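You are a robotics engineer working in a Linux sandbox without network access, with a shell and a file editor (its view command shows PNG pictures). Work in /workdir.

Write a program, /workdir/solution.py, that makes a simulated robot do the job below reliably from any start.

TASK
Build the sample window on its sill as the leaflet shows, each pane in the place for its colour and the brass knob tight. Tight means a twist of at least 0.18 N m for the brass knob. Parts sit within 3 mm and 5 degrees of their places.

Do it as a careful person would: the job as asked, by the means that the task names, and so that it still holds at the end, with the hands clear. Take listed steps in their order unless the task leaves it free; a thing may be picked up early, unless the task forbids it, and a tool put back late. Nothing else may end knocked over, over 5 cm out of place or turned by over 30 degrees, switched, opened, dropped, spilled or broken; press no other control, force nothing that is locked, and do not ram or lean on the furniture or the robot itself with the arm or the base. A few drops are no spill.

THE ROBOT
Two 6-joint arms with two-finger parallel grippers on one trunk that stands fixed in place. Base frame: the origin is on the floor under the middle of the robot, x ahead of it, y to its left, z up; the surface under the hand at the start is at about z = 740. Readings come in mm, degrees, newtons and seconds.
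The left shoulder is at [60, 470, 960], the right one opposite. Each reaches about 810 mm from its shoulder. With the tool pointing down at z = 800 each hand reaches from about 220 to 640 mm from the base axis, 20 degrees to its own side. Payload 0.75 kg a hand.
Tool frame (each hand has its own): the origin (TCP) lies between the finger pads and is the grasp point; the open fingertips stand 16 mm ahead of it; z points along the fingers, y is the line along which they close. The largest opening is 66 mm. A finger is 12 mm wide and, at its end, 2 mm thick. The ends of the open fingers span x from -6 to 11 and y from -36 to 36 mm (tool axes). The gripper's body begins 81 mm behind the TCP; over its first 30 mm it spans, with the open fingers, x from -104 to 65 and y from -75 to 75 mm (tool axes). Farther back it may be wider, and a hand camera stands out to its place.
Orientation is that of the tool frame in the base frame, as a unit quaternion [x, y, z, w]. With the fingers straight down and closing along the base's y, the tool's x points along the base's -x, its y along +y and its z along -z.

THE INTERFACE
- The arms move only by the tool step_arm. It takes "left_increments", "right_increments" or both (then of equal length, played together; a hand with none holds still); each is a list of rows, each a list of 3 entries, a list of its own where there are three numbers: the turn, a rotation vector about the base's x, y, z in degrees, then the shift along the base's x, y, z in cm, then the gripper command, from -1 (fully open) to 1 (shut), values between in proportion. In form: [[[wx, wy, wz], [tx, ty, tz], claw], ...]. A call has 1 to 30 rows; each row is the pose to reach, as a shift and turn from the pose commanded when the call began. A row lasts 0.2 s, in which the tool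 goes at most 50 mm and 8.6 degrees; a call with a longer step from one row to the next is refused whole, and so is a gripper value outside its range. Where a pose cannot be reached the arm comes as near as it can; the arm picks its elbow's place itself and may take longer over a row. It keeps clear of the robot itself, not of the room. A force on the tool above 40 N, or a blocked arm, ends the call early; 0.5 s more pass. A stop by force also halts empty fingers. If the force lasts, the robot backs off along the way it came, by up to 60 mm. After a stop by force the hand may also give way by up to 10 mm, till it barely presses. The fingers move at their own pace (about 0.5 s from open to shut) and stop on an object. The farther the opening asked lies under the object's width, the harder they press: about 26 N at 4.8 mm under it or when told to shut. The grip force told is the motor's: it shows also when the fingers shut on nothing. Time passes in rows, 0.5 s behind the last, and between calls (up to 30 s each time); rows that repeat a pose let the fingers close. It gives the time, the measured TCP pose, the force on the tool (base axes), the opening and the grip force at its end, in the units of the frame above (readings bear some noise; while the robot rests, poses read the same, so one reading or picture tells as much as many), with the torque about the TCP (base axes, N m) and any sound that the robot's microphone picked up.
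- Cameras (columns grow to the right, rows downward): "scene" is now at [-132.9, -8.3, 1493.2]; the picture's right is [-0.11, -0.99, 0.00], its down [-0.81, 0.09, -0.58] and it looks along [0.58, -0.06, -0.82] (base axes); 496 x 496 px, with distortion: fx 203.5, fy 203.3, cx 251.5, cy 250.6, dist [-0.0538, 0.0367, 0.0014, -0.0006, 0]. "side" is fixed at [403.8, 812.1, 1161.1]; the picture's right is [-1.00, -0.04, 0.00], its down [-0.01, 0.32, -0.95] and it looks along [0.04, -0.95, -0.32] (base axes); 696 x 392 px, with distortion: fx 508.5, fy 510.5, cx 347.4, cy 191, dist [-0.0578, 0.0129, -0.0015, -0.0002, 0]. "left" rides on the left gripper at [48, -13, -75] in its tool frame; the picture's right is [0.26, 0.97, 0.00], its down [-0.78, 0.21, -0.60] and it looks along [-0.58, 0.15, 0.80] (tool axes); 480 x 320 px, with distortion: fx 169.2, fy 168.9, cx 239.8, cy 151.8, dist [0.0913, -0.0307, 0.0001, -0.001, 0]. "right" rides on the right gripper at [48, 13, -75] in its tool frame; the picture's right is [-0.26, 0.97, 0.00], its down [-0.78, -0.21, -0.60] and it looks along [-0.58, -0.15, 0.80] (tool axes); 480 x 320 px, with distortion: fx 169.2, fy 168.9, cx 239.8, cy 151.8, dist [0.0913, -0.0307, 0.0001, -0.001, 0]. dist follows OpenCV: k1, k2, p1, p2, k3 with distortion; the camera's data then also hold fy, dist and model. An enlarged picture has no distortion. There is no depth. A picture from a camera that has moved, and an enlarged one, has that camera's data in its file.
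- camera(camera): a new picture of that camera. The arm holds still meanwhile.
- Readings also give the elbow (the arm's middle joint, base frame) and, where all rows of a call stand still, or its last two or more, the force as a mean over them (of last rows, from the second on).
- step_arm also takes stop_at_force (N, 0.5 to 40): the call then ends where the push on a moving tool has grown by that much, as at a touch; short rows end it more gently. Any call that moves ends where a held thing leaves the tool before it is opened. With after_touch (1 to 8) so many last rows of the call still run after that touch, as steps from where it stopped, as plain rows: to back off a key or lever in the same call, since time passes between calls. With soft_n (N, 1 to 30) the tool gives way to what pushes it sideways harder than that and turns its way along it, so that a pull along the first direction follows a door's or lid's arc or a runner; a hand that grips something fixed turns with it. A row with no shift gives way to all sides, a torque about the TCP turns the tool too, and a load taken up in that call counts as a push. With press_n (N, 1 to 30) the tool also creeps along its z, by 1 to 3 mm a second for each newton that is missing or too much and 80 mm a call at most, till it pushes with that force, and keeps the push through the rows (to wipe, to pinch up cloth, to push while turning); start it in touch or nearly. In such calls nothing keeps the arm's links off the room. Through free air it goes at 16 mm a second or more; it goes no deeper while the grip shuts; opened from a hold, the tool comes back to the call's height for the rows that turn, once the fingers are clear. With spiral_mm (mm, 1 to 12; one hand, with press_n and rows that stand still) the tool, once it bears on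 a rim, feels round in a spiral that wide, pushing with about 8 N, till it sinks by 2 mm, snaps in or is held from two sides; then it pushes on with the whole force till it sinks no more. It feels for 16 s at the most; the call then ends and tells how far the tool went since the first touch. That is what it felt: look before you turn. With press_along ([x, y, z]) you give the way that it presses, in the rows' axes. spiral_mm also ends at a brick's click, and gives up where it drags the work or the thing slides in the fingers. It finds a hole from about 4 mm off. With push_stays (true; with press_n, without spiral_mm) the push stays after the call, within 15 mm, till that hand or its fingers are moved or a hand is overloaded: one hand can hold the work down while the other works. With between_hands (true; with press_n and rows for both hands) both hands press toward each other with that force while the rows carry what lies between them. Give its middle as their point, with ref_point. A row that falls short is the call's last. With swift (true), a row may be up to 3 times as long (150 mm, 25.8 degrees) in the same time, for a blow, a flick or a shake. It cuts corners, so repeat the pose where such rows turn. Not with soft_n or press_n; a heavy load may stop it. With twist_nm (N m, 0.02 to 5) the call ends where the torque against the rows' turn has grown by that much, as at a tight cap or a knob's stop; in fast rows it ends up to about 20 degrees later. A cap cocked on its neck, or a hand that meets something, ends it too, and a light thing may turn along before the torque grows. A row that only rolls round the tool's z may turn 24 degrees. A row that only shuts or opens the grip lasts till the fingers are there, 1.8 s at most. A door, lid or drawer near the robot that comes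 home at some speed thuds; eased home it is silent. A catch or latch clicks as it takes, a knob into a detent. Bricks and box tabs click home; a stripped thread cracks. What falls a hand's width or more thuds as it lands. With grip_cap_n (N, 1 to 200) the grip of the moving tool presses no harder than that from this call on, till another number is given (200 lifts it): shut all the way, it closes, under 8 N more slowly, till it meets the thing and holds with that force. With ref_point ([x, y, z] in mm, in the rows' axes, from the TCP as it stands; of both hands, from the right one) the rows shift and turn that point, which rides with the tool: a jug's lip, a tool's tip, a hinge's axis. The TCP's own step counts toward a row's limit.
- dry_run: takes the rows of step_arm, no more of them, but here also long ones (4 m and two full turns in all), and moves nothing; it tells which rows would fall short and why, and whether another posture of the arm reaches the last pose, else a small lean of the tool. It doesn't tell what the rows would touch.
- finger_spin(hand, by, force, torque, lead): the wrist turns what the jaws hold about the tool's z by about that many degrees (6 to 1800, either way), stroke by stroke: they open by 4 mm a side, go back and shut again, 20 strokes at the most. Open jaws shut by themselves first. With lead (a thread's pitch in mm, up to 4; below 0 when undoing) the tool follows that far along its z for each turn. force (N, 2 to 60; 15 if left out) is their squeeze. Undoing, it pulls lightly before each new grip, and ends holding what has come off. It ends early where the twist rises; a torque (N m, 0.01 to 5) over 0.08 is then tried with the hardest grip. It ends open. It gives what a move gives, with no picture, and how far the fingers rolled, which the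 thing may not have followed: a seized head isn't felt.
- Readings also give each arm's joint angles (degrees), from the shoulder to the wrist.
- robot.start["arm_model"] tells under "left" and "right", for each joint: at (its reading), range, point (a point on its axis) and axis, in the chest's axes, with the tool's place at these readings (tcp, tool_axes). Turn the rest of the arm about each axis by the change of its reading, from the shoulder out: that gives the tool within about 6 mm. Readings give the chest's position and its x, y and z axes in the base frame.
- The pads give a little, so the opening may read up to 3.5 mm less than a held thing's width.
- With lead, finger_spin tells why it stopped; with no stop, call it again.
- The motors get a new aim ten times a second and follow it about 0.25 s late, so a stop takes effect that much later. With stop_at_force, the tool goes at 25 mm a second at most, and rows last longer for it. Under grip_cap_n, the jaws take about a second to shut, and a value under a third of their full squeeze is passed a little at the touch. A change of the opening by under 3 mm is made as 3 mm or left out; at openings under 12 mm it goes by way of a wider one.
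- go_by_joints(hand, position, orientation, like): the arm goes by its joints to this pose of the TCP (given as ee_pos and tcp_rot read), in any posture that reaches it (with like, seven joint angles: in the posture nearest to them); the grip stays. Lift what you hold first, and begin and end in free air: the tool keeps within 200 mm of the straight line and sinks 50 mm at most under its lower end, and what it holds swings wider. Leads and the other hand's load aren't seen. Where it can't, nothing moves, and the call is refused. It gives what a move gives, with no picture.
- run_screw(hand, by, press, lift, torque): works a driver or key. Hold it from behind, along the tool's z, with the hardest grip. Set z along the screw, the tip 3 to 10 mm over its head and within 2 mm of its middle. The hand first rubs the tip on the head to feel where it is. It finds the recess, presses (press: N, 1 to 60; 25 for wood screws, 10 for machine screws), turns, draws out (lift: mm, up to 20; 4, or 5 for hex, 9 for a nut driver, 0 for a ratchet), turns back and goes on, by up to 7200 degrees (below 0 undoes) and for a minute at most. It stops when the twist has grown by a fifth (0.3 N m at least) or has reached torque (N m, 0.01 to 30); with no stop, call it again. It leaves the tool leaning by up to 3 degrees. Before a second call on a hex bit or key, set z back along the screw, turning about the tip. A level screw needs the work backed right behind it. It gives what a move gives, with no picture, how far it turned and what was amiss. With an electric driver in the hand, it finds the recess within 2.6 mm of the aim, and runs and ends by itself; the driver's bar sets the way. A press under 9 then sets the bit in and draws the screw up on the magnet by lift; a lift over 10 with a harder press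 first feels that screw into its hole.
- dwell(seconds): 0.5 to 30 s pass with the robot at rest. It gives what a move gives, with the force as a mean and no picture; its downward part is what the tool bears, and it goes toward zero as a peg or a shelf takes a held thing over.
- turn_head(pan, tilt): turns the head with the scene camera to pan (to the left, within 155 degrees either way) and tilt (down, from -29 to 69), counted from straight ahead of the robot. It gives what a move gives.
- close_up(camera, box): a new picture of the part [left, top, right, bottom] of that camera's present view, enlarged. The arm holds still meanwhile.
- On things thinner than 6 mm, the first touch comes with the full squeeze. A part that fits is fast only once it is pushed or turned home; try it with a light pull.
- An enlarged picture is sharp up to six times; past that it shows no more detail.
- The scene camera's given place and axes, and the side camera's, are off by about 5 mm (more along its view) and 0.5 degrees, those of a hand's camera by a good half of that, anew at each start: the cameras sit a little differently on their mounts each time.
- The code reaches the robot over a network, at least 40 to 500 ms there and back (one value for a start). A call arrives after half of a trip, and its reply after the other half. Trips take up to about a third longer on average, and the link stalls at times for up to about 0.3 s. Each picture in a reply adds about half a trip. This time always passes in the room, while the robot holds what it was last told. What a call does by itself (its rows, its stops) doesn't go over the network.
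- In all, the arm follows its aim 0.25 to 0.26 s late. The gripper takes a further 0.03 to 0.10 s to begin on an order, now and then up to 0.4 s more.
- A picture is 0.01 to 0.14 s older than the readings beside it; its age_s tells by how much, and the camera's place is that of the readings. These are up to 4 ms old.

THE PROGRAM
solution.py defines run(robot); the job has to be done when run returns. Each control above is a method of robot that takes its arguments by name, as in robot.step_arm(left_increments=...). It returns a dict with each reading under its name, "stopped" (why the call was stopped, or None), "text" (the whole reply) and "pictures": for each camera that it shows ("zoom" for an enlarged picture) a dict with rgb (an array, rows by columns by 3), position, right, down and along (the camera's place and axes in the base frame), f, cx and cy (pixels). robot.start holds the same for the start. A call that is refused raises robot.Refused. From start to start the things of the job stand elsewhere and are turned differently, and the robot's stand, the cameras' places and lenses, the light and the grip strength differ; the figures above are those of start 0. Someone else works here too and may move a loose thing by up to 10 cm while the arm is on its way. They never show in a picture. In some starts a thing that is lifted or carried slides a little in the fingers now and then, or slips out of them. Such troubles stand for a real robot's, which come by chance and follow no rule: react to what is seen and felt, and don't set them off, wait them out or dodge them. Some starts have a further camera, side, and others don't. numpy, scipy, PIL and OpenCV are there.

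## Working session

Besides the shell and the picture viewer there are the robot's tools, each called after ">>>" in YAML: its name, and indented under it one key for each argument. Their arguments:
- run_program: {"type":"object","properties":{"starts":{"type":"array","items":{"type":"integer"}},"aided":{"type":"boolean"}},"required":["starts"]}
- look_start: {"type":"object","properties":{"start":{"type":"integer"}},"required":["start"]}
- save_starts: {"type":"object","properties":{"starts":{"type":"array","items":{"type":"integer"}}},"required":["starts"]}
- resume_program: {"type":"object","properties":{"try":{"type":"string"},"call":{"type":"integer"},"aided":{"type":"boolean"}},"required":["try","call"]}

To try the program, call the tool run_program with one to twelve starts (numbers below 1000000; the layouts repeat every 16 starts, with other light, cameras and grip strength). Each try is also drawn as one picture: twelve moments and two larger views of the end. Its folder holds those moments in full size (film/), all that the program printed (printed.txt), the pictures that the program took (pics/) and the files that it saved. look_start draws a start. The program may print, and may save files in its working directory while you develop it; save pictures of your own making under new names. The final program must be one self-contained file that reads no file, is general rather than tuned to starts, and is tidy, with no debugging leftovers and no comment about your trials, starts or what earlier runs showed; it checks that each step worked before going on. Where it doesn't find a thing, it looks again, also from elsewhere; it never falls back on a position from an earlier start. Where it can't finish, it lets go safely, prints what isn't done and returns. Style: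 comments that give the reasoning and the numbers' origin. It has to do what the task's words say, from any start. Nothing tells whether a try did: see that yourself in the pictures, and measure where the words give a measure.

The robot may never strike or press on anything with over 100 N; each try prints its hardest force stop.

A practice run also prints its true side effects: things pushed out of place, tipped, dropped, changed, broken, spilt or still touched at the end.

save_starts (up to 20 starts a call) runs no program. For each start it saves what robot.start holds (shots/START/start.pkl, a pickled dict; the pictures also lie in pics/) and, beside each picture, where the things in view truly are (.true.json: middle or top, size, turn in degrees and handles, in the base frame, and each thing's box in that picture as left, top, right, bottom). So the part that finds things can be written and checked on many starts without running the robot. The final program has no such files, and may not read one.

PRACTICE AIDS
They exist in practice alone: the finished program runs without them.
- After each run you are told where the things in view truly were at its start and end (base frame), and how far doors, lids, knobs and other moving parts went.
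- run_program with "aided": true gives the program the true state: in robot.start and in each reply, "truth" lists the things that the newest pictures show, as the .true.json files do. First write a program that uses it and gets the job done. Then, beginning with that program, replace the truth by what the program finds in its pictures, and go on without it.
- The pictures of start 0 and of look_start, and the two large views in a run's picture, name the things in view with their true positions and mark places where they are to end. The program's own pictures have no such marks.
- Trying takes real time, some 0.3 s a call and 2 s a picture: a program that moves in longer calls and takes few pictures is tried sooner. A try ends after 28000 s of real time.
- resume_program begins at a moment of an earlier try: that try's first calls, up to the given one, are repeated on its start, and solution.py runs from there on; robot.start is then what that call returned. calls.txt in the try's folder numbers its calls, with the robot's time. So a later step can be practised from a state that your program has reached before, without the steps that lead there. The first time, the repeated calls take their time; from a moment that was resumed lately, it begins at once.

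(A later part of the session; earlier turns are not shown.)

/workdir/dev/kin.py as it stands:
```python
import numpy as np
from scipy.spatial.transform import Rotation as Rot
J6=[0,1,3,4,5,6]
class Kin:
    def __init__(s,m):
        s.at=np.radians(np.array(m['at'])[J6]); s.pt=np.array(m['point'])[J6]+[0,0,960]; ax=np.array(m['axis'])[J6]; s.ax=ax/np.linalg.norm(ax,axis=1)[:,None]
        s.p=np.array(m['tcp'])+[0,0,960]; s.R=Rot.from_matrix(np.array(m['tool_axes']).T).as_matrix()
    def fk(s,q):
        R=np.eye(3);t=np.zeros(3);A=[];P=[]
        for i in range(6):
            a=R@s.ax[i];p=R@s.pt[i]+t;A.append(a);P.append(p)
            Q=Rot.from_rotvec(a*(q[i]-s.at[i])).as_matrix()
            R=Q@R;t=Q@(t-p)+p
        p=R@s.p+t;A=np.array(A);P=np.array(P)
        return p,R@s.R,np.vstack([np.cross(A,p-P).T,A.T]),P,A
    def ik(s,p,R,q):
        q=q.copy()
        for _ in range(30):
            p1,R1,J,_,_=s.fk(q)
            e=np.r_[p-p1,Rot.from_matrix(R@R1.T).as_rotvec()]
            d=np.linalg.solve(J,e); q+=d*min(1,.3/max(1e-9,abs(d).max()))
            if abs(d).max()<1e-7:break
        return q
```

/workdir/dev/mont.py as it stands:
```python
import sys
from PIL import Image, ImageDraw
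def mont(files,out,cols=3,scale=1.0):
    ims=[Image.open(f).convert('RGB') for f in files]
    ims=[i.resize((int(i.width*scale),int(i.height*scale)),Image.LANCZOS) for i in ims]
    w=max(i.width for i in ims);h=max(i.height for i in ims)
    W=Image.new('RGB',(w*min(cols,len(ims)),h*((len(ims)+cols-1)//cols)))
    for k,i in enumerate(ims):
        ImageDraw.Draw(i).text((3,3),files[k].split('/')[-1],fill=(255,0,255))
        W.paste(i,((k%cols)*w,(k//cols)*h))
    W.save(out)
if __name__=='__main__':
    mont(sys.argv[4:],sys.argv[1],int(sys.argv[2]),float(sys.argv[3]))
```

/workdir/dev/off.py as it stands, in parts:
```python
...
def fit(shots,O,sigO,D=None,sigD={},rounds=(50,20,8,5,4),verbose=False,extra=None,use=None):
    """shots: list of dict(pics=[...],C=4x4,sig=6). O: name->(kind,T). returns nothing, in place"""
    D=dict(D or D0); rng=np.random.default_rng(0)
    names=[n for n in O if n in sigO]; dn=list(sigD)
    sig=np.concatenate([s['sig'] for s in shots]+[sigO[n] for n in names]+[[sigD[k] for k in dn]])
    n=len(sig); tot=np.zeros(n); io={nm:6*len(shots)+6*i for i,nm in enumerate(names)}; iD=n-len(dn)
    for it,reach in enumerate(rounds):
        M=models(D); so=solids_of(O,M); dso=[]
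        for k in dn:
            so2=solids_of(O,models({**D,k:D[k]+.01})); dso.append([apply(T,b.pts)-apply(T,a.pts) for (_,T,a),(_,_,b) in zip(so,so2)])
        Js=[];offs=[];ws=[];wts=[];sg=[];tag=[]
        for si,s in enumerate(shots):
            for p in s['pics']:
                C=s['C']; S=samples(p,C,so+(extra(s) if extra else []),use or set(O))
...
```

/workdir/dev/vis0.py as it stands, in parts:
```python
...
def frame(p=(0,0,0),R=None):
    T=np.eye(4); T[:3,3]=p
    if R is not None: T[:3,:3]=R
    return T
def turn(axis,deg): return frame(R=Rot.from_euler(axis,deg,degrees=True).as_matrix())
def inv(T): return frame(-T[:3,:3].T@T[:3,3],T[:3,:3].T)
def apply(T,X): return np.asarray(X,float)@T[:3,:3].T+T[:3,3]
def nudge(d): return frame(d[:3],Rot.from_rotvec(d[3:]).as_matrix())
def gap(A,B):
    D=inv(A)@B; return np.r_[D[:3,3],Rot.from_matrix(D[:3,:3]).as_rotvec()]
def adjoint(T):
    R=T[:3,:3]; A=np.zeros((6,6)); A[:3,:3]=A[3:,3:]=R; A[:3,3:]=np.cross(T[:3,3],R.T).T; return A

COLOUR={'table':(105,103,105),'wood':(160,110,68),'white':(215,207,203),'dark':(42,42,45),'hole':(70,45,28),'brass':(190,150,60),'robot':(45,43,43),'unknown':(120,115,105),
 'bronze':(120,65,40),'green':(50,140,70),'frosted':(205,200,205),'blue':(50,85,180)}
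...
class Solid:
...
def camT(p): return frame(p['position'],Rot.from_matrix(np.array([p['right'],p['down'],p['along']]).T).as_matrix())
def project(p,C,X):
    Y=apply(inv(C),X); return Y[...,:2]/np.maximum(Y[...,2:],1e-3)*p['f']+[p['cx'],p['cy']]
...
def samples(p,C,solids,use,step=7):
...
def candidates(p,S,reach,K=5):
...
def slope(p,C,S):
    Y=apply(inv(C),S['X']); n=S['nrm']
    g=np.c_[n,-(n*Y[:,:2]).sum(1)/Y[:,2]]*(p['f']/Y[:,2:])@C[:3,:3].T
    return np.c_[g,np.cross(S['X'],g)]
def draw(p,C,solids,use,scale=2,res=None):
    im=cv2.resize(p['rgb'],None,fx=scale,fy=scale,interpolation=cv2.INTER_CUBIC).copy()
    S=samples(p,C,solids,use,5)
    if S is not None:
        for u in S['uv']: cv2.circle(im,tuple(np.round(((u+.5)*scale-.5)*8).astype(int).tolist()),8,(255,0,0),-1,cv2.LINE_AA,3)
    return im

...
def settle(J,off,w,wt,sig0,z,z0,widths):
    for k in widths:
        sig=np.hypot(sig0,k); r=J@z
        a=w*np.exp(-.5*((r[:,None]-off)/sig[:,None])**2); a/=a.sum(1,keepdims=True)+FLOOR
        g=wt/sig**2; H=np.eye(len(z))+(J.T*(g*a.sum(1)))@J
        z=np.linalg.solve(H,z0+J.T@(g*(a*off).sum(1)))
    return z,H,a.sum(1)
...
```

```bash
cd /workdir; cat > /tmp/t.py <<'EOF'
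import sys; sys.path.insert(0,'/workdir/dev')
from geo import *
from kin import *
with np.printoptions(precision=2):
  for h in ('left','right'):
    A=[]
    for s in range(16):
        st=pickle.load(open(f'shots/{s}/start.pkl','rb')); K=Kin(st['arm_model'][h]); p,R,J,P,Ax=K.fk(np.zeros(6)); A.append(np.r_[P[1:].ravel(),p,Rot.from_matrix(R).as_rotvec(degrees=True),Ax.ravel()])
    print(np.mean(A,0).reshape(-1,3).T,np.std(A,0).max())
EOF
python3 /tmp/t.py
cat > dev/arm0.py <<'EOF'
import pickle
J6=[0,1,3,4,5,6]
LOW=np.radians([-175,-104,2,-175,-105,-175]); HIGH=np.radians([175,70,178,175,126,175])
SIDE={'left':1,'right':-1}
def rz(a): c,s=np.cos(a),np.sin(a); return np.array([[c,-s,0,0],[s,c,0,0],[0,0,1,0],[0,0,0,1]])
def ry(a): c,s=np.cos(a),np.sin(a); return np.array([[c,0,s,0],[0,1,0,0],[-s,0,c,0],[0,0,0,1]])
UP=(60,0,300); FORE=300; HAND=199.7
def fk(h,q):
    s=-SIDE[h]
    return frame((60,-470*s,960))@rz(s*q[0])@ry(q[1])@frame(UP)@ry(q[2])@frame((0,0,FORE))@rz(s*q[3])@ry(q[4])@rz(s*q[5])@frame((0,0,HAND))
def ik(h,T):
    s=-SIDE[h]; w=T[:3,3]-HAND*T[:3,2]-(60,-470*s,960); a=np.hypot(60,300); d=np.linalg.norm(w)
    if d>a+FORE: return None
    q1=np.arctan2(w[1],w[0]); e=np.arccos((d*d-a*a-FORE**2)/(2*a*FORE)); b=np.arctan2(60,300)
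    q2=np.arctan2(np.hypot(w[0],w[1]),w[2])-np.arctan2(FORE*np.sin(e),a+FORE*np.cos(e))-b; q3=e+b
    R=((rz(q1)@ry(q2+q3)).T@T)[:3,:3]
    return np.array([s*q1,q2,q3,s*np.arctan2(R[1,2],R[0,2]),np.arccos(R[2,2]),s*np.arctan2(R[2,1],-R[2,0])])
def tool(p,az,tilt,roll=0): return frame(p)@turn('z',az)@turn('y',180-tilt)@turn('z',roll)
def camproj(c,P): return project(c,camT(c),np.array(P,float))
class X:
    def __init__(s,robot):
        s.r=robot; s.st=dict(robot.start); s.log=[]; s.claw={'left':-1,'right':-1}
        s.cmd={h:s.q(h) for h in SIDE}
    def pose(s,h): return frame(s.st[h+'_ee_pos'],Rot.from_quat(s.st[h+'_tcp_rot']).as_matrix())
    def q(s,h): return ik(h,s.pose(h))
    def play(s,h,Q,**opts):
        for i in range(0,len(Q),30):
            T0=fk(h,s.cmd[h]); rows=[]
            for q in Q[i:i+30]:
                T=fk(h,q); rows.append([Rot.from_matrix(T[:3,:3]@T0[:3,:3].T).as_rotvec(degrees=True).tolist(),((T-T0)[:3,3]/10).tolist(),s.claw[h]])
            r=s.r.step_arm(**{h+'_increments':rows},**opts); s.st.update(r); s.cmd[h]=q
            s.log.append(('move',dict(s.cmd),{k:v for k,v in r.items() if k!='pictures'},h))
            msg=[x for x in r['text'].split('\n') if 'reach' in x or 'stopped' in x or 'clear' in x or 'short' in x]
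            if msg: print(len(s.log),msg)
            if r['stopped']: s.cmd[h]=s.q(h); break
    def go(s,h,T,hold=2):
        q=ik(h,T) if np.ndim(T)==2 else T
        if q is None or (q<LOW+.03).any() or (q>HIGH-.03).any() or q[4]<.2: print('unreachable',h,T[:3,3],q); return False
        q0=s.cmd[h]; F=[fk(h,q0+(q-q0)*t) for t in np.linspace(0,1,21)]
        g=np.array([gap(a,b) for a,b in zip(F,F[1:])]); n=int(max(np.linalg.norm(g[:,:3],axis=1).max()*20/35,np.linalg.norm(g[:,3:],axis=1).max()*20/.13))+1
        s.play(h,[q0+(q-q0)*min(1,(i+1)/n) for i in range(n+hold)]); return True
    def pic(s,cam,box=None,tag=''):
        r=s.r.camera(camera=cam) if box is None else s.r.close_up(camera=cam,box=[int(b) for b in box])
        p=r['pictures'][cam if box is None else 'zoom']
        s.log.append(('pic',cam,box,tag,p,{k:v for k,v in s.st.items() if k!='pictures'},r.get('truth')))
        return p
    def save(s): pickle.dump(s.log,open('log.pkl','wb'))
EOF
cat dev/vis0.py dev/arm0.py > solution.py; cat >> solution.py <<'EOF'
def run(robot):
    x=X(robot)
    def look(h,T,pts=(),tag=''):
        if not x.go(h,T): return
        c=x.pic(h,[0,0,480,320],tag)
        for P,w in pts:
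            u,v=camproj(c,P)
            u=np.clip(u,w,480-w); v=np.clip(v,w*2/3,320-w*2/3)
            x.pic(h,[u-w,v-w*2/3,u+w,v+w*2/3],tag)
    look('left',tool([530,270,990],-60,0),[([508,252,915],60),([577,264,920],60)])
    look('left',tool([530,340,990],-90,40),[([508,252,915],60),([577,264,920],60)])
    x.go('left',tool([330,250,1000],-45,0))
    look('left',tool([345,170,800],-60,10),[([359,139,748],50),([412,176,750],50)])
    look('left',tool([340,170,790],-45,30),[([359,139,748],50),([412,176,750],50),([440,110,758],50)])
    x.go('left',tool([330,250,1000],-45,0))
    look('right',tool([320,-150,800],55,15),[([298,-132,748],50),([414,-140,758],50)])
    look('right',tool([500,-150,860],90,20),[([525,-134,770],50),([414,-140,758],50)])
    x.go('right',tool([400,-250,950],45,0))
    look('right',tool([400,-294,850],0,20),[([463,-296,790],100)])
    x.go('right',tool([400,-400,1000],45,0))
    for roll,claw in ((0,-1),(-90,-1),(-90,0),(-90,1),(0,1),(-45,1)):
        x.claw['left']=claw
        x.go('left',tool([400,280,960],roll,0),hold=4)
        c=x.pic('side',[0,0,696,392]); u,v=camproj(c,[400,280,1050]); x.pic('side',[u-220,0,u+220,248],'hand'); u,v=camproj(c,[400,280,985]); x.pic('side',[u-100,v-56,u+100,v+56],'hand'); x.pic('left',[0,0,480,320],'hand')
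    x.go('left',tool([400,250,1000],-45,0))
    for h,T in (('left',tool([500,100,1000],-90,40)),('right',tool([400,-200,900],45,10))):
        x.go(h,T); q0=x.cmd[h]
        for a in list(np.arange(0,2.6,.25))+list(np.arange(2.25,-2.6,-.25))+list(np.arange(-2.25,.1,.25)):
            qq=q0+np.radians(a)*np.array([.6,.6,.6,1.5,1.5,1.5]); x.play(h,[qq]*2); x.log.append(('joint',h,qq,x.log[-1][2]))
        for i in range(6):
            r=robot.dwell(seconds=3); x.log.append(('joint',h,qq,{k:v for k,v in r.items() if k!='pictures'}))
        x.go(h,tool([330,620*SIDE[h],1060],0,0))
    x.save()
EOF
```

```text
[[  60.    119.56  119.57  119.56  119.54  119.47    0.      0.      0.      0.      0.     -0.      0.  ]
 [ 470.    469.99  470.01  470.    470.    470.01   -0.05    0.      1.      1.     -0.      1.      0.  ]
 [ 960.   1260.02 1460.   1560.   1664.75 1759.75   -0.05   -1.      0.     -0.     -1.      0.     -1.  ]] 0.0667562531364406
[[  60.    119.56  119.56  119.55  119.55  119.48    0.      0.      0.      0.      0.     -0.      0.  ]
 [-470.   -470.   -470.   -470.   -470.01 -469.99   -0.04    0.      1.      1.      0.      1.     -0.  ]
 [ 960.   1260.   1460.   1559.98 1664.74 1759.73    0.05    1.      0.     -0.      1.      0.      1.  ]] 0.07282669635441066
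```

>>> run_program:
  starts: [0]

```text
start 0: the program ran to its end; ended at 195 s after 156 calls; force stops 0; side effects: none; picture: runs/005_start0/film.png
truly, at the start (base frame, mm): window stile middle [646.0, 276.0, 837.0], turned -80.0 degrees; window mullion middle [577.0, 264.0, 845.0], turned -80.0 degrees; window stile middle [508.0, 252.0, 837.0], turned 100.0 degrees; frosted pane middle [563.0, -293.0, 781.0], turned -88.0 degrees; bronze pane middle [463.0, -296.0, 781.0], turned -88.0 degrees; tinted pane middle [613.0, -291.0, 781.0], turned -88.0 degrees; solar pane middle [513.0, -294.0, 781.0], turned -88.0 degrees; glazing bar middle [359.0, 83.0, 748.0], turned -92.0 degrees; glazing bar middle [336.0, -92.0, 748.0], turned -134.0 degrees; head rail middle [427.0, -16.0, 749.0], turned -96.0 degrees; brass knob middle [412.0, 176.0, 752.0], turned 57.0 degrees; post block middle [577.0, 264.0, 754.0], turned -80.0 degrees; window sill middle [525.0, -10.0, 755.0], turned -90.0 degrees; pane block middle [538.0, -294.0, 750.0], turned -88.0 degrees
truly, at the end (base frame, mm): window stile middle [646.0, 276.0, 837.0], turned -80.0 degrees; window mullion middle [577.0, 264.0, 845.0], turned -80.0 degrees; window stile middle [508.0, 252.0, 837.0], turned 100.0 degrees; frosted pane middle [563.0, -293.0, 781.0], turned -88.0 degrees; bronze pane middle [463.0, -296.0, 781.0], turned -88.0 degrees; tinted pane middle [613.0, -291.0, 781.0], turned -88.0 degrees; solar pane middle [513.0, -294.0, 781.0], turned -88.0 degrees; glazing bar middle [359.0, 83.0, 748.0], turned -92.0 degrees; glazing bar middle [336.0, -92.0, 748.0], turned -134.0 degrees; head rail middle [427.0, -16.0, 749.0], turned -96.0 degrees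; brass knob middle [412.0, 176.0, 752.0], turned 57.0 degrees
unreachable left [340. 170. 790.] [ 0.83094645  0.34768153  2.26271903 -1.2313003   0.02414671  1.27066153]
```

```bash
cd /workdir; sed -i 's/UP=(60,0,300)/UP=(59.55,0,300)/; s/a=np.hypot(60,300)/a=np.hypot(59.55,300)/; s/b=np.arctan2(60,300)/b=np.arctan2(59.55,300)/; s/HAND=199.7/HAND=199.74/' dev/arm0.py
cat > /tmp/t.py <<'EOF'
import sys; sys.path.insert(0,'/workdir/dev')
from off import *
exec(open('dev/arm0.py').read())
L=pickle.load(open('runs/005_start0/log.pkl','rb'))
def jac(h,q): 
    T=fk(h,q); out=[]
    for i in range(6):
        d=np.zeros(6); d[i]=1e-6; g=gap(T,fk(h,q+d))/1e-6; out.append(np.r_[T[:3,:3]@g[:3]/1000,T[:3,:3]@g[3:]])
    return np.array(out).T
import matplotlib
EOF
python3 /tmp/t.py 2>&1 | tail -1
sed -i '$d' /tmp/t.py; cat >> /tmp/t.py <<'EOF'
for hh in SIDE:
    k=0
    for e in L:
        if e[0]=='joint' and e[1]==hh:
            _,h,qc,r=e; q=ik(h,frame(r[h+'_ee_pos'],Rot.from_quat(r[h+'_tcp_rot']).as_matrix()))
            if k==0: q0=qc; print(np.degrees(q),np.array(r[h+'_joint angles'])[J6])
            tau=jac(h,q).T@np.r_[r[h+'_contact_force'],r[h+'_moment']]
            if k%2==0 or k>40: print('%5.2f'%np.degrees(qc-q0)[0],'q',np.degrees(q-q0),'c-q',np.degrees(qc-q),'tau',tau)
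            k+=1
ims=[]
for i,e in enumerate([e for e in L if e[0]=='pic']):
    Image.fromarray(e[4]['rgb']).save(f'/tmp/p{i}.png')
print(i)
from mont import mont
mont([f'/tmp/p{i}.png' for i in (1,2,5,7,8,10,11,13,14)],'/tmp/a.png',3,1.2)
mont([f'/tmp/p{i}.png' for i in (18,22,30,19,23,31)],'/tmp/b.png',3,1.0)
EOF
python3 /tmp/t.py
```

```text
ModuleNotFoundError: No module named 'matplotlib'
[ 28.63  30.93  65.76  38.52  68.06 -71.34] [ 28.6  30.9  65.7  38.4  68.  -71.3]
 0.00 q [-0.15  0.42 -0.42  0.66  1.43  0.16] c-q [ 0.15 -0.42  0.42 -0.66 -1.43 -0.16] tau [ 2.3   0.27  4.01 -0.5   3.7  -0.03]
 0.30 q [-0.14  0.84 -0.51  1.51  2.22  0.53] c-q [ 0.44 -0.54  0.81 -0.76 -1.47  0.22] tau [ 2.15  0.61  3.83 -0.57  3.04 -0.07]
 0.60 q [ 0.07  0.94 -0.56  2.01  2.53  1.4 ] c-q [ 0.53 -0.34  1.16 -0.51 -1.03  0.1 ] tau [-0.24 -2.63 -2.2   0.45 -0.8  -0.07]
 0.90 q [ 0.3   1.48 -0.45  3.08  3.62  2.11] c-q [ 0.6  -0.58  1.35 -0.83 -1.37  0.14] tau [ 0.47 -1.61 -0.11  0.05  0.56 -0.08]
 1.20 q [0.76 1.6  0.19 3.79 4.12 2.92] c-q [ 0.44 -0.4   1.01 -0.79 -1.12  0.08] tau [ 0.05 -2.48 -1.42  0.36 -0.17 -0.04]
 1.50 q [1.08 2.15 0.23 3.97 5.33 4.04] c-q [ 0.42 -0.65  1.27 -0.22 -1.58 -0.29] tau [ 0.86 -0.32  1.61 -0.41  1.6  -0.08]
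 1.20 q [1.01 2.15 0.32 3.89 4.71 3.2 ] c-q [ 0.19 -0.95  0.88 -0.89 -1.71 -0.2 ] tau [ 2.2   0.59  2.83 -0.09  2.56  0.05]
 0.90 q [0.65 2.1  0.22 2.91 3.75 2.36] c-q [ 0.25 -1.2   0.68 -0.66 -1.5  -0.11] tau [ 0.57  0.68  1.81 -0.21  1.48  0.08]
 0.60 q [ 0.36  2.19 -0.47  2.31  3.25  1.84] c-q [ 0.24 -1.59  1.07 -0.81 -1.75 -0.34] tau [ 1.76  2.31  4.03 -0.59  2.37  0.06]
 0.30 q [ 0.07  2.19 -0.75  1.67  2.58  0.8 ] c-q [ 0.23 -1.89  1.05 -0.92 -1.83 -0.05] tau [ 1.53  2.05  2.88 -0.32  1.82  0.04]
 0.00 q [-0.19  2.2  -1.23  0.69  1.98  0.41] c-q [ 0.19 -2.2   1.23 -0.69 -1.98 -0.41] tau [ 1.15  3.37  4.22 -0.76  2.08  0.05]
-0.30 q [-0.46  2.06 -1.14  0.16  0.89 -0.75] c-q [ 0.16 -2.36  0.84 -0.91 -1.64  0.  ] tau [-0.32  1.77  0.34 -0.08 -0.42  0.06]
-0.60 q [-0.75  2.05 -1.51 -0.65  0.33 -1.39] c-q [ 0.15 -2.65  0.91 -0.85 -1.83 -0.11] tau [ 0.43  4.    3.67 -0.75  1.51  0.09]
-0.90 q [-1.06  2.1  -2.11 -1.55 -0.13 -2.02] c-q [ 0.16 -3.    1.21 -0.7  -2.12 -0.23] tau [ 0.92  3.88  3.35 -0.54  1.24  0.06]
-1.20 q [-1.4   2.02 -2.76 -2.38 -0.76 -2.8 ] c-q [ 0.2  -3.22  1.56 -0.62 -2.24 -0.2 ] tau [-1.59  2.65 -0.64 -0.25 -1.75  0.05]
-1.50 q [-1.72  1.81 -2.98 -2.79 -1.44 -3.43] c-q [ 0.22 -3.31  1.48 -0.96 -2.31 -0.32] tau [ 1.    4.26  3.4  -0.48  1.14  0.06]
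-1.20 q [-1.73  1.46 -2.6  -2.54 -1.58 -3.15] c-q [ 0.53 -2.66  1.4  -0.46 -1.42  0.15] tau [-2.42 -0.11 -4.97  0.24 -4.58 -0.07]
-0.90 q [-1.51  1.44 -2.37 -1.65 -0.53 -2.65] c-q [ 0.61 -2.34  1.47 -0.6  -1.72  0.4 ] tau [-1.65 -0.17 -3.01  0.06 -2.86 -0.05]
-0.60 q [-1.09  1.41 -2.06 -1.04 -0.17 -1.59] c-q [ 0.49 -2.01  1.46 -0.46 -1.33  0.09] tau [-1.89 -1.19 -4.08  0.29 -3.24 -0.12]
-0.30 q [-0.86  1.32 -1.35  0.04  0.57 -1.1 ] c-q [ 0.56 -1.62  1.05 -0.79 -1.32  0.35] tau [-0.69 -0.65 -2.32  0.19 -1.93 -0.09]
 0.00 q [-0.51  1.31 -1.3   0.33  1.41  0.22] c-q [ 0.51 -1.31  1.3  -0.33 -1.41 -0.22] tau [-0.93 -0.44 -1.49 -0.04 -1.32 -0.1 ]
 0.00 q [-0.43  1.34 -1.33  0.21  1.55  0.39] c-q [ 0.43 -1.34  1.33 -0.21 -1.55 -0.39] tau [-0.11 -0.79 -1.26  0.14 -0.87 -0.05]
 0.00 q [-0.43  1.31 -1.21  0.34  1.53  0.31] c-q [ 0.43 -1.31  1.21 -0.34 -1.53 -0.31] tau [-0.48 -0.67 -1.03  0.   -0.72 -0.06]
 0.00 q [-0.38  1.27 -1.12  0.24  1.41  0.33] c-q [ 0.38 -1.27  1.12 -0.24 -1.41 -0.33] tau [-0.26 -0.67 -0.85  0.02 -0.53 -0.05]
 0.00 q [-0.38  1.37 -1.26  0.28  1.59  0.4 ] c-q [ 0.38 -1.37  1.26 -0.28 -1.59 -0.4 ] tau [-0.34  0.16 -0.16 -0.16 -0.31 -0.07]
 0.00 q [-0.36  1.34 -1.21  0.28  1.56  0.4 ] c-q [ 0.36 -1.34  1.21 -0.28 -1.56 -0.4 ] tau [-0.21 -0.1  -0.41 -0.04 -0.39 -0.05]
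 0.00 q [-0.34  1.22 -1.02  0.3   1.48  0.37] c-q [ 0.34 -1.22  1.02 -0.3  -1.48 -0.37] tau [-0.08 -0.11 -0.22 -0.04 -0.15 -0.04]
[ 37.33  13.73 103.02   2.63  52.87  -9.06] [ 37.3  13.7 103.    2.6  52.9  -9. ]
 0.00 q [-0.56 -0.87  0.1   1.08  0.29 -1.11] c-q [ 0.56  0.87 -0.1  -1.08 -0.29  1.11] tau [-0.22 -2.77 -2.59 -0.14 -0.43 -0.08]
 0.30 q [-0.33 -0.65  0.57  1.75  0.62 -0.74] c-q [ 0.63  0.95 -0.27 -1.    0.13  1.49] tau [-0.39 -1.64 -2.02 -0.24 -0.84 -0.08]
 0.60 q [-0.13 -0.45  0.77  2.93  1.58 -0.12] c-q [ 0.73  1.05 -0.17 -1.43 -0.08  1.62] tau [-0.   -2.27 -2.14 -0.04 -0.75 -0.05]
 0.90 q [0.21 0.04 0.85 3.17 2.54 1.02] c-q [ 0.69  0.86  0.05 -0.92 -0.29  1.23] tau [-0.21 -1.85 -1.23 -0.17 -0.26 -0.07]
 1.20 q [0.55 0.15 1.4  3.9  2.96 1.85] c-q [ 0.65  1.05 -0.2  -0.9   0.04  1.15] tau [-0.23 -2.32 -2.43 -0.12 -0.81 -0.09]
 1.50 q [0.88 0.69 1.47 4.71 4.   2.65] c-q [ 0.62  0.81  0.03 -0.96 -0.25  1.1 ] tau [-0.13 -1.71 -1.3  -0.12 -0.39 -0.07]
 1.20 q [0.79 0.7  1.59 4.22 3.56 1.81] c-q [ 0.41  0.5  -0.39 -1.22 -0.56  1.19] tau [ 0.4  -0.35  0.21  0.17  0.52 -0.02]
 0.90 q [0.55 0.68 1.59 3.55 2.71 1.37] c-q [ 0.35  0.22 -0.69 -1.3  -0.46  0.88] tau [0.36 0.78 1.45 0.18 0.79 0.07]
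 0.60 q [0.18 0.72 1.12 2.83 2.53 0.53] c-q [ 0.42 -0.12 -0.52 -1.33 -1.03  0.97] tau [0.23 2.1  4.05 0.1  1.93 0.11]
 0.30 q [-0.15  0.68  1.02  1.93  1.28 -0.48] c-q [ 0.45 -0.38 -0.72 -1.18 -0.53  1.23] tau [ 0.02  2.26  3.8  -0.03  1.84  0.01]
 0.00 q [-0.39  0.68  0.64  1.4   0.64 -1.16] c-q [ 0.39 -0.68 -0.64 -1.4  -0.64  1.16] tau [0.19 2.77 3.   0.08 1.14 0.06]
-0.30 q [-0.68  0.54  0.56  0.64 -0.14 -1.87] c-q [ 0.38 -0.84 -0.86 -1.39 -0.61  1.12] tau [0.42 3.07 3.29 0.22 1.14 0.07]
-0.60 q [-0.87  0.54  0.16 -0.33 -0.93 -2.44] c-q [ 0.27 -1.14 -0.76 -1.17 -0.57  0.94] tau [-0.34  3.11  2.73 -0.03  0.85  0.1 ]
-0.90 q [-1.22  0.49 -0.34 -0.92 -1.52 -3.5 ] c-q [ 0.32 -1.39 -0.56 -1.33 -0.73  1.25] tau [-0.18  3.13  2.15  0.04  0.51  0.07]
-1.20 q [-1.57  0.42 -0.91 -1.5  -1.93 -4.1 ] c-q [ 0.37 -1.62 -0.29 -1.5  -1.07  1.1 ] tau [0.11 3.63 2.92 0.16 0.83 0.07]
-1.50 q [-1.86  0.02 -1.17 -1.96 -2.81 -5.21] c-q [ 0.36 -1.52 -0.33 -1.79 -0.94  1.46] tau [-0.1   3.74  3.19  0.11  0.89  0.11]
-1.20 q [-1.79 -0.04 -1.17 -1.95 -2.67 -4.27] c-q [ 0.59 -1.16 -0.03 -1.05 -0.33  1.27] tau [ 0.29  1.03 -1.21 -0.05 -1.29 -0.09]
-0.90 q [-1.61 -0.07 -1.13 -1.14 -1.79 -3.61] c-q [ 0.71 -0.83  0.23 -1.11 -0.46  1.36] tau [-0.75 -0.19 -3.13 -0.37 -2.18 -0.07]
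-0.60 q [-1.27 -0.07 -0.4  -0.1  -1.42 -3.28] c-q [ 0.67 -0.53 -0.2  -1.4  -0.08  1.78] tau [-0.59  0.02 -2.91 -0.23 -1.97 -0.01]
-0.30 q [-0.67 -0.1  -0.32  0.17 -0.54 -1.53] c-q [ 0.37 -0.2   0.02 -0.92 -0.21  0.78] tau [-0.79 -0.48 -2.55 -0.18 -1.66  0.04]
 0.00 q [-0.45 -0.12  0.02  1.14  0.32 -1.04] c-q [ 0.45  0.12 -0.02 -1.14 -0.32  1.04] tau [ 0.11 -1.28 -2.18 -0.04 -1.16 -0.06]
 0.00 q [-0.47 -0.17  0.15  1.31  0.33 -1.11] c-q [ 0.47  0.17 -0.15 -1.31 -0.33  1.11] tau [ 0.12 -0.52 -0.98 -0.02 -0.62 -0.02]
 0.00 q [-0.41 -0.14  0.17  1.2   0.41 -1.  ] c-q [ 0.41  0.14 -0.17 -1.2  -0.41  1.  ] tau [-0.08 -0.39 -0.65 -0.1  -0.42 -0.04]
 0.00 q [-0.45 -0.07  0.13  1.24  0.51 -1.06] c-q [ 0.45  0.07 -0.13 -1.24 -0.51  1.06] tau [-0.08 -0.37 -0.48 -0.08 -0.29 -0.03]
 0.00 q [-0.44 -0.09  0.2   1.24  0.45 -1.05] c-q [ 0.44  0.09 -0.2  -1.24 -0.45  1.05] tau [ 0.07 -0.39 -0.4  -0.   -0.2  -0.03]
 0.00 q [-0.44 -0.05  0.15  1.27  0.58 -1.06] c-q [ 0.44  0.05 -0.15 -1.27 -0.58  1.06] tau [ 0.26 -0.28 -0.28  0.05 -0.14 -0.01]
 0.00 q [-0.44 -0.05  0.15  1.27  0.58 -1.06] c-q [ 0.44  0.05 -0.15 -1.27 -0.58  1.06] tau [-0.09  0.08  0.26 -0.08 -0.03 -0.03]
40
```

View /tmp/a.png

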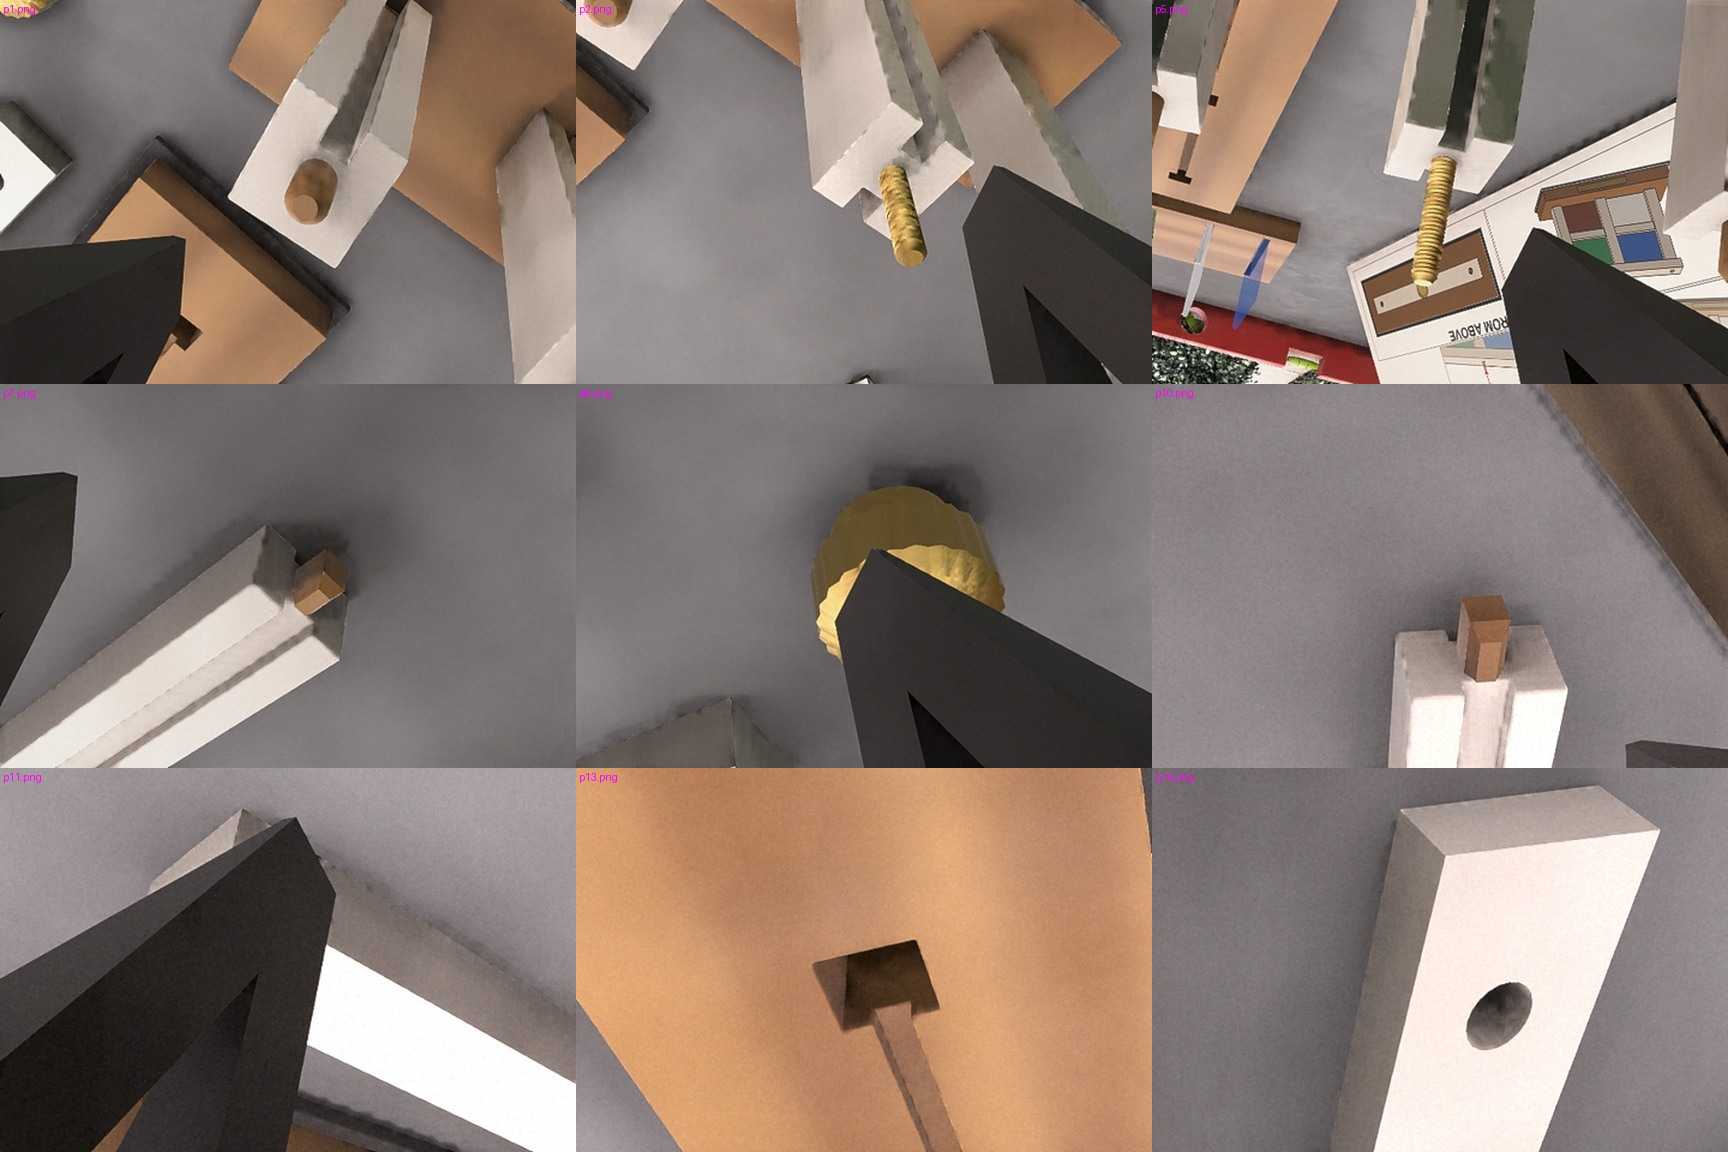

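View /tmp/b.png

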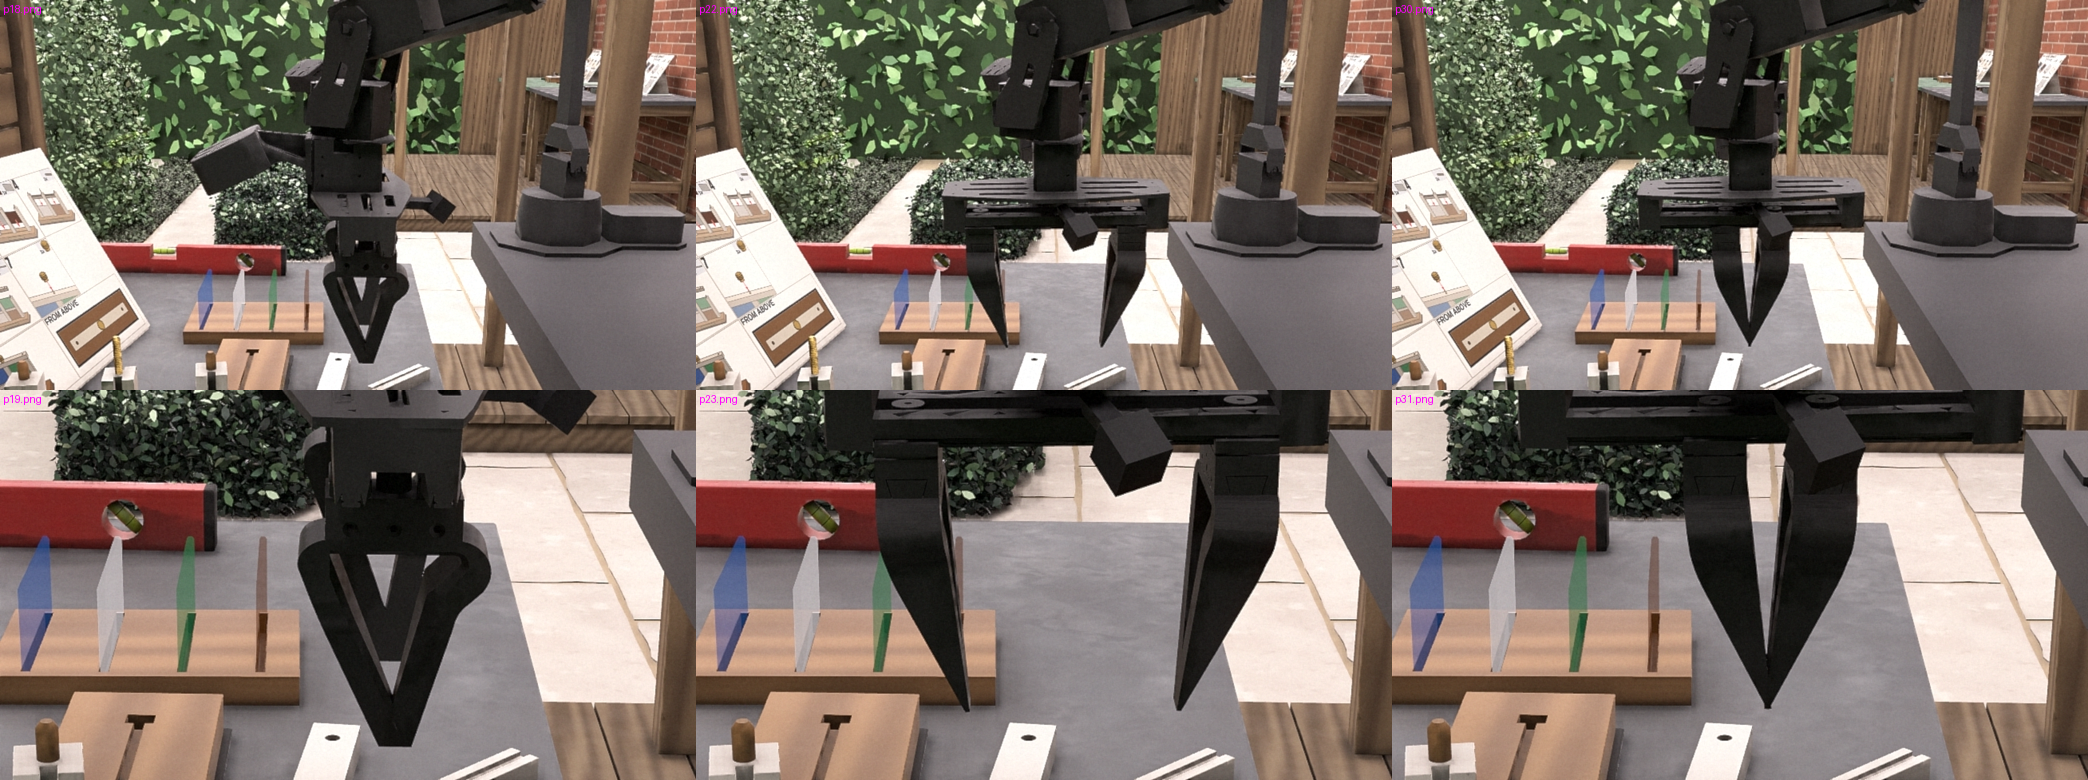

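```bash
cd /workdir; cat > /tmp/t.py <<'EOF'
import sys; sys.path.insert(0,'/workdir/dev')
from off import *
import vis0
exec(open('dev/arm0.py').read())
COLOUR['finger']=(42,40,40)
L=pickle.load(open('runs/005_start0/log.pkl','rb'))
MN={'left':frame((48.3,-12.8,-74.9),Rot.from_rotvec([-31.1565,-24.0002,72.4496],degrees=True).as_matrix()),'right':frame((48.3,12.8,-74.9),Rot.from_rotvec([-25.6783,-33.39,100.8111],degrees=True).as_matrix())}
P=[(e[1],e[4],e[5][e[1]+'_grip_width']) for e in L if e[0]=='pic' and e[1] in SIDE]
print([(h[0],round(p['f']),w) for h,p,w in P])
F=dict(a1=-6,a2=6,g=0,t=2,b1=-23,b2=23,c1=3.5,c2=23,e1=-23,e2=23,ta=-6,tb=6)
def fingers(F,w):
    g=type('g',(),F); y=w/2
    pts=[(g.a1,y+g.g,16),(g.a2,y+g.g,16),(g.a1,y+g.t,16),(g.a2,y+g.t,16),(g.b1,y+g.c1,-25),(g.b2,y+g.c1,-25),(g.b1,y+g.c2,-25),(g.b2,y+g.c2,-25)]
    s=Solid(pts,'finger'); s.edges=[e for e in s.edges if min(e)<4]
    return [('f',np.eye(4),s),('f',turn('z',180),s)]
C={'left':MN['left']@nudge([-1,1.8,-5.3,0,0,0]),'right':MN['right']@nudge([-1,0,.5,0,0,0])}
dn=['a1','a2','g','t','b1','b2','c1','c2']; sig=np.r_[[3,3,3,.01,.01,.01]*2,[2]*8]; tot=np.zeros(20); rng=np.random.default_rng(0)
for reach in (40,25,15,8,5,5,4):
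    Js=[];offs=[];ws=[];wts=[]
    for h,p,w in P:
        so=fingers(F,w); S=samples(p,C[h],so,{'f'})
        if S is None or not len(S['X']): continue
        keep=~S['same']; S={k:v[keep] for k,v in S.items()}
        if not len(S['X']): continue
        off,ww=candidates(p,S,reach); G=slope(p,C[h],S); J=np.zeros((len(G),20)); i=6*(h=='right'); J[:,i:i+6]=-G@adjoint(C[h])
        for j,k in enumerate(dn):
            s2=fingers({**F,k:F[k]+.01},w); ds=[apply(T,b.pts)-apply(T,a.pts) for (_,T,a),(_,_,b) in zip(so,s2)]
            J[:,12+j]=(G[:,:3]*np.array([ds[k][a]*(1-t)+ds[k][b]*t for k,(a,b),t in zip(S['own'],S['ab'],S['t'])])/.01).sum(1)
        _,iv,cnt=np.unique(np.c_[S['own'],S['ab']],axis=0,return_inverse=True,return_counts=True)
        Js.append(J);offs.append(off);ws.append(ww);wts.append(cnt[iv.ravel()]**-.5)
    J=np.vstack(Js)*sig; N=len(J)
    z,H,a=settle(J,np.vstack(offs),np.vstack(ws),np.concatenate(wts),np.full(N,.7),np.zeros(20),-tot,[reach*k for k in (.5,.4,.3,.2,.1,.05,0,0)])
    tot+=z; d=z*sig; C['left']=C['left']@nudge(d[:6]); C['right']=C['right']@nudge(d[6:12])
    for j,k in enumerate(dn): F[k]+=d[12+j]
U=np.r_[1,1,1,[180/np.pi]*3]
print({k:round(float(F[k]),2) for k in dn},a.mean(),np.sqrt(np.diag(np.linalg.inv(H)))*sig); print([gap(MN[h],C[h])*U for h in C])
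fs=[]
for i in (3,4,11,12,20,21):
    h,p,w=P[i]; Image.fromarray(draw(p,C[h],fingers(F,w),{'f'},1)).save(f'/tmp/o{i}.png'); fs.append(f'/tmp/o{i}.png')
from mont import mont; mont(fs,'/tmp/a.png',3,1.3)
EOF
python3 /tmp/t.py
```

```text
[('l', 168, 66.1), ('l', 690, 66.1), ('l', 682, 66.1), ('l', 168, 66.1), ('l', 688, 66.1), ('l', 686, 66.1), ('l', 168, 66.1), ('l', 820, 66.1), ('l', 811, 66.1), ('r', 168, 66.1), ('r', 826, 66.1), ('r', 809, 66.1), ('r', 168, 66.1), ('r', 831, 66.1), ('r', 852, 66.1), ('r', 168, 66.1), ('r', 412, 66.1), ('l', 168, 66.1), ('l', 168, 66.1), ('l', 168, 33.1), ('l', 168, 0.0), ('l', 168, 0.0), ('l', 168, 0.0)]
{'a1': -5.22, 'a2': 5.1, 'g': 1.96, 't': 0.51, 'b1': -15.55, 'b2': 15.43, 'c1': 2.86, 'c2': 16.02} 0.9462326016537908 [0.33 0.66 0.61 0.01 0.   0.   0.42 0.63 0.57 0.01 0.   0.   0.09 0.09 0.24 0.2  0.25 0.19 0.24 0.47]
[array([ 0.82,  2.85, -5.32, -0.83, -1.06, -0.1 ]), array([-1.87, -0.66,  1.94, -1.01,  1.  ,  0.22])]
```

View /tmp/a.png

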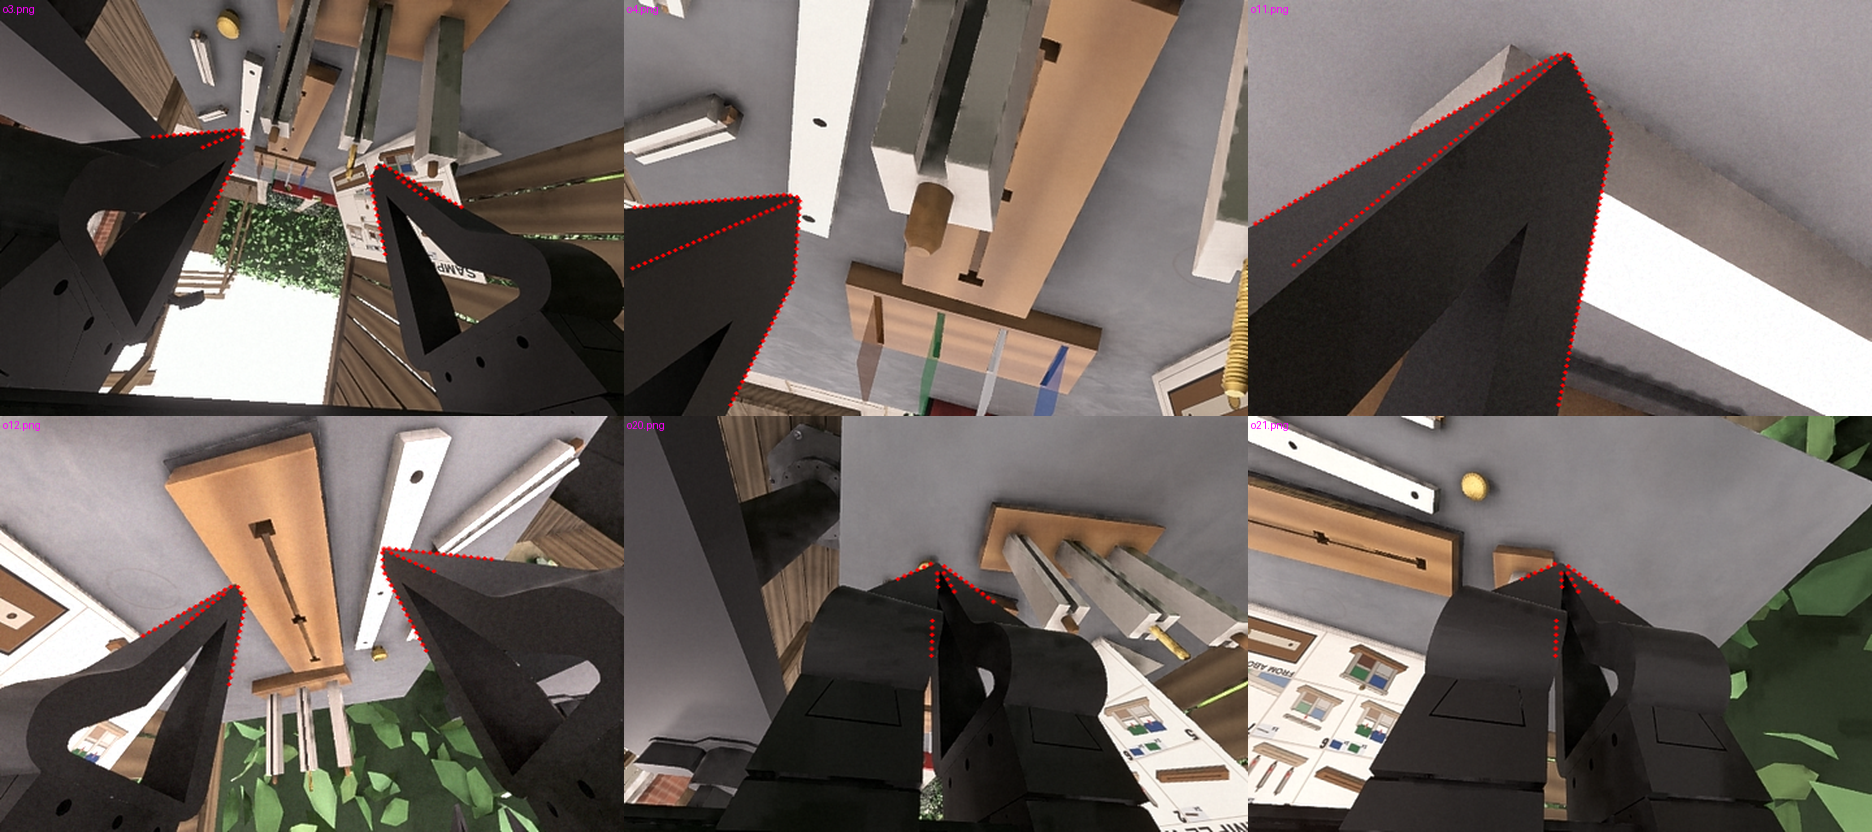

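```bash
cd /workdir; python3 - <<'EOF'
s=open('/tmp/t.py').read()
s=s.replace("print([(h[0],round(p['f']),w) for h,p,w in P])","""side=[e for e in L if e[0]=='pic' and e[1]=='side' and e[4]['f']>1500]
P+=[(i,e[4],e[5]['left_grip_width']) for i,e in enumerate(side)]
for i,e in enumerate(side):
    MN[i]=inv(frame(e[5]['left_ee_pos'],Rot.from_quat(e[5]['left_tcp_rot']).as_matrix()))@camT(e[4])
keys=list(MN); nk=6*len(keys)""")
s=s.replace("dn=['a1'","C.update({i:MN[i] for i in range(6)})\ndn=['a1'")
s=s.replace("sig=np.r_[[3,3,3,.01,.01,.01]*2,[2]*8]; tot=np.zeros(20)","sig=np.r_[[3,3,3,.002,.002,.002]*2,[6,6,6,.03,.03,.03]*6,[1,1,.5,.5,2,2,1,2]]; n=len(sig); tot=np.zeros(n)")
s=s.replace("J=np.zeros((len(G),20)); i=6*(h=='right'); J[:,i:i+6]=-G@adjoint(C[h])","J=np.zeros((len(G),n)); i=6*keys.index(h); J[:,i:i+6]=-G@(adjoint(C[h]) if h in SIDE else np.eye(6))")
s=s.replace("J[:,12+j]","J[:,nk+j]").replace("np.zeros(20)","np.zeros(n)").replace("d[12+j]","d[nk+j]")
s=s.replace("C['right']=C['right']@nudge(d[6:12])","C['right']=C['right']@nudge(d[6:12]); C.update({i:nudge(d[12+6*i:18+6*i])@C[i] for i in range(6)})")
s=s.replace("(40,25,15,8,5,5,4)","(50,40,25,15,8,5,5,4)").replace("(3,4,11,12,20,21)","(4,11,20,23,24,26)").replace(",np.sqrt(np.diag(np.linalg.inv(H)))*sig); print([gap(MN[h],C[h])*U for h in C])","); print([gap(MN[h],C[h])*U for h in SIDE])").replace("3,1.3)","3,1.0)")
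open('/tmp/t.py','w').write(s)
EOF
python3 /tmp/t.py
```

```text
{'a1': -5.35, 'a2': 5.4, 'g': 0.13, 't': 1.42, 'b1': -14.19, 'b2': 14.31, 'c1': 2.23, 'c2': 18.68} 0.8960976953845659
[array([-0.57,  3.43, -3.9 , -0.27, -0.32, -0.  ]), array([-0.4 ,  0.14,  3.22, -0.28,  0.21, -0.12])]
```

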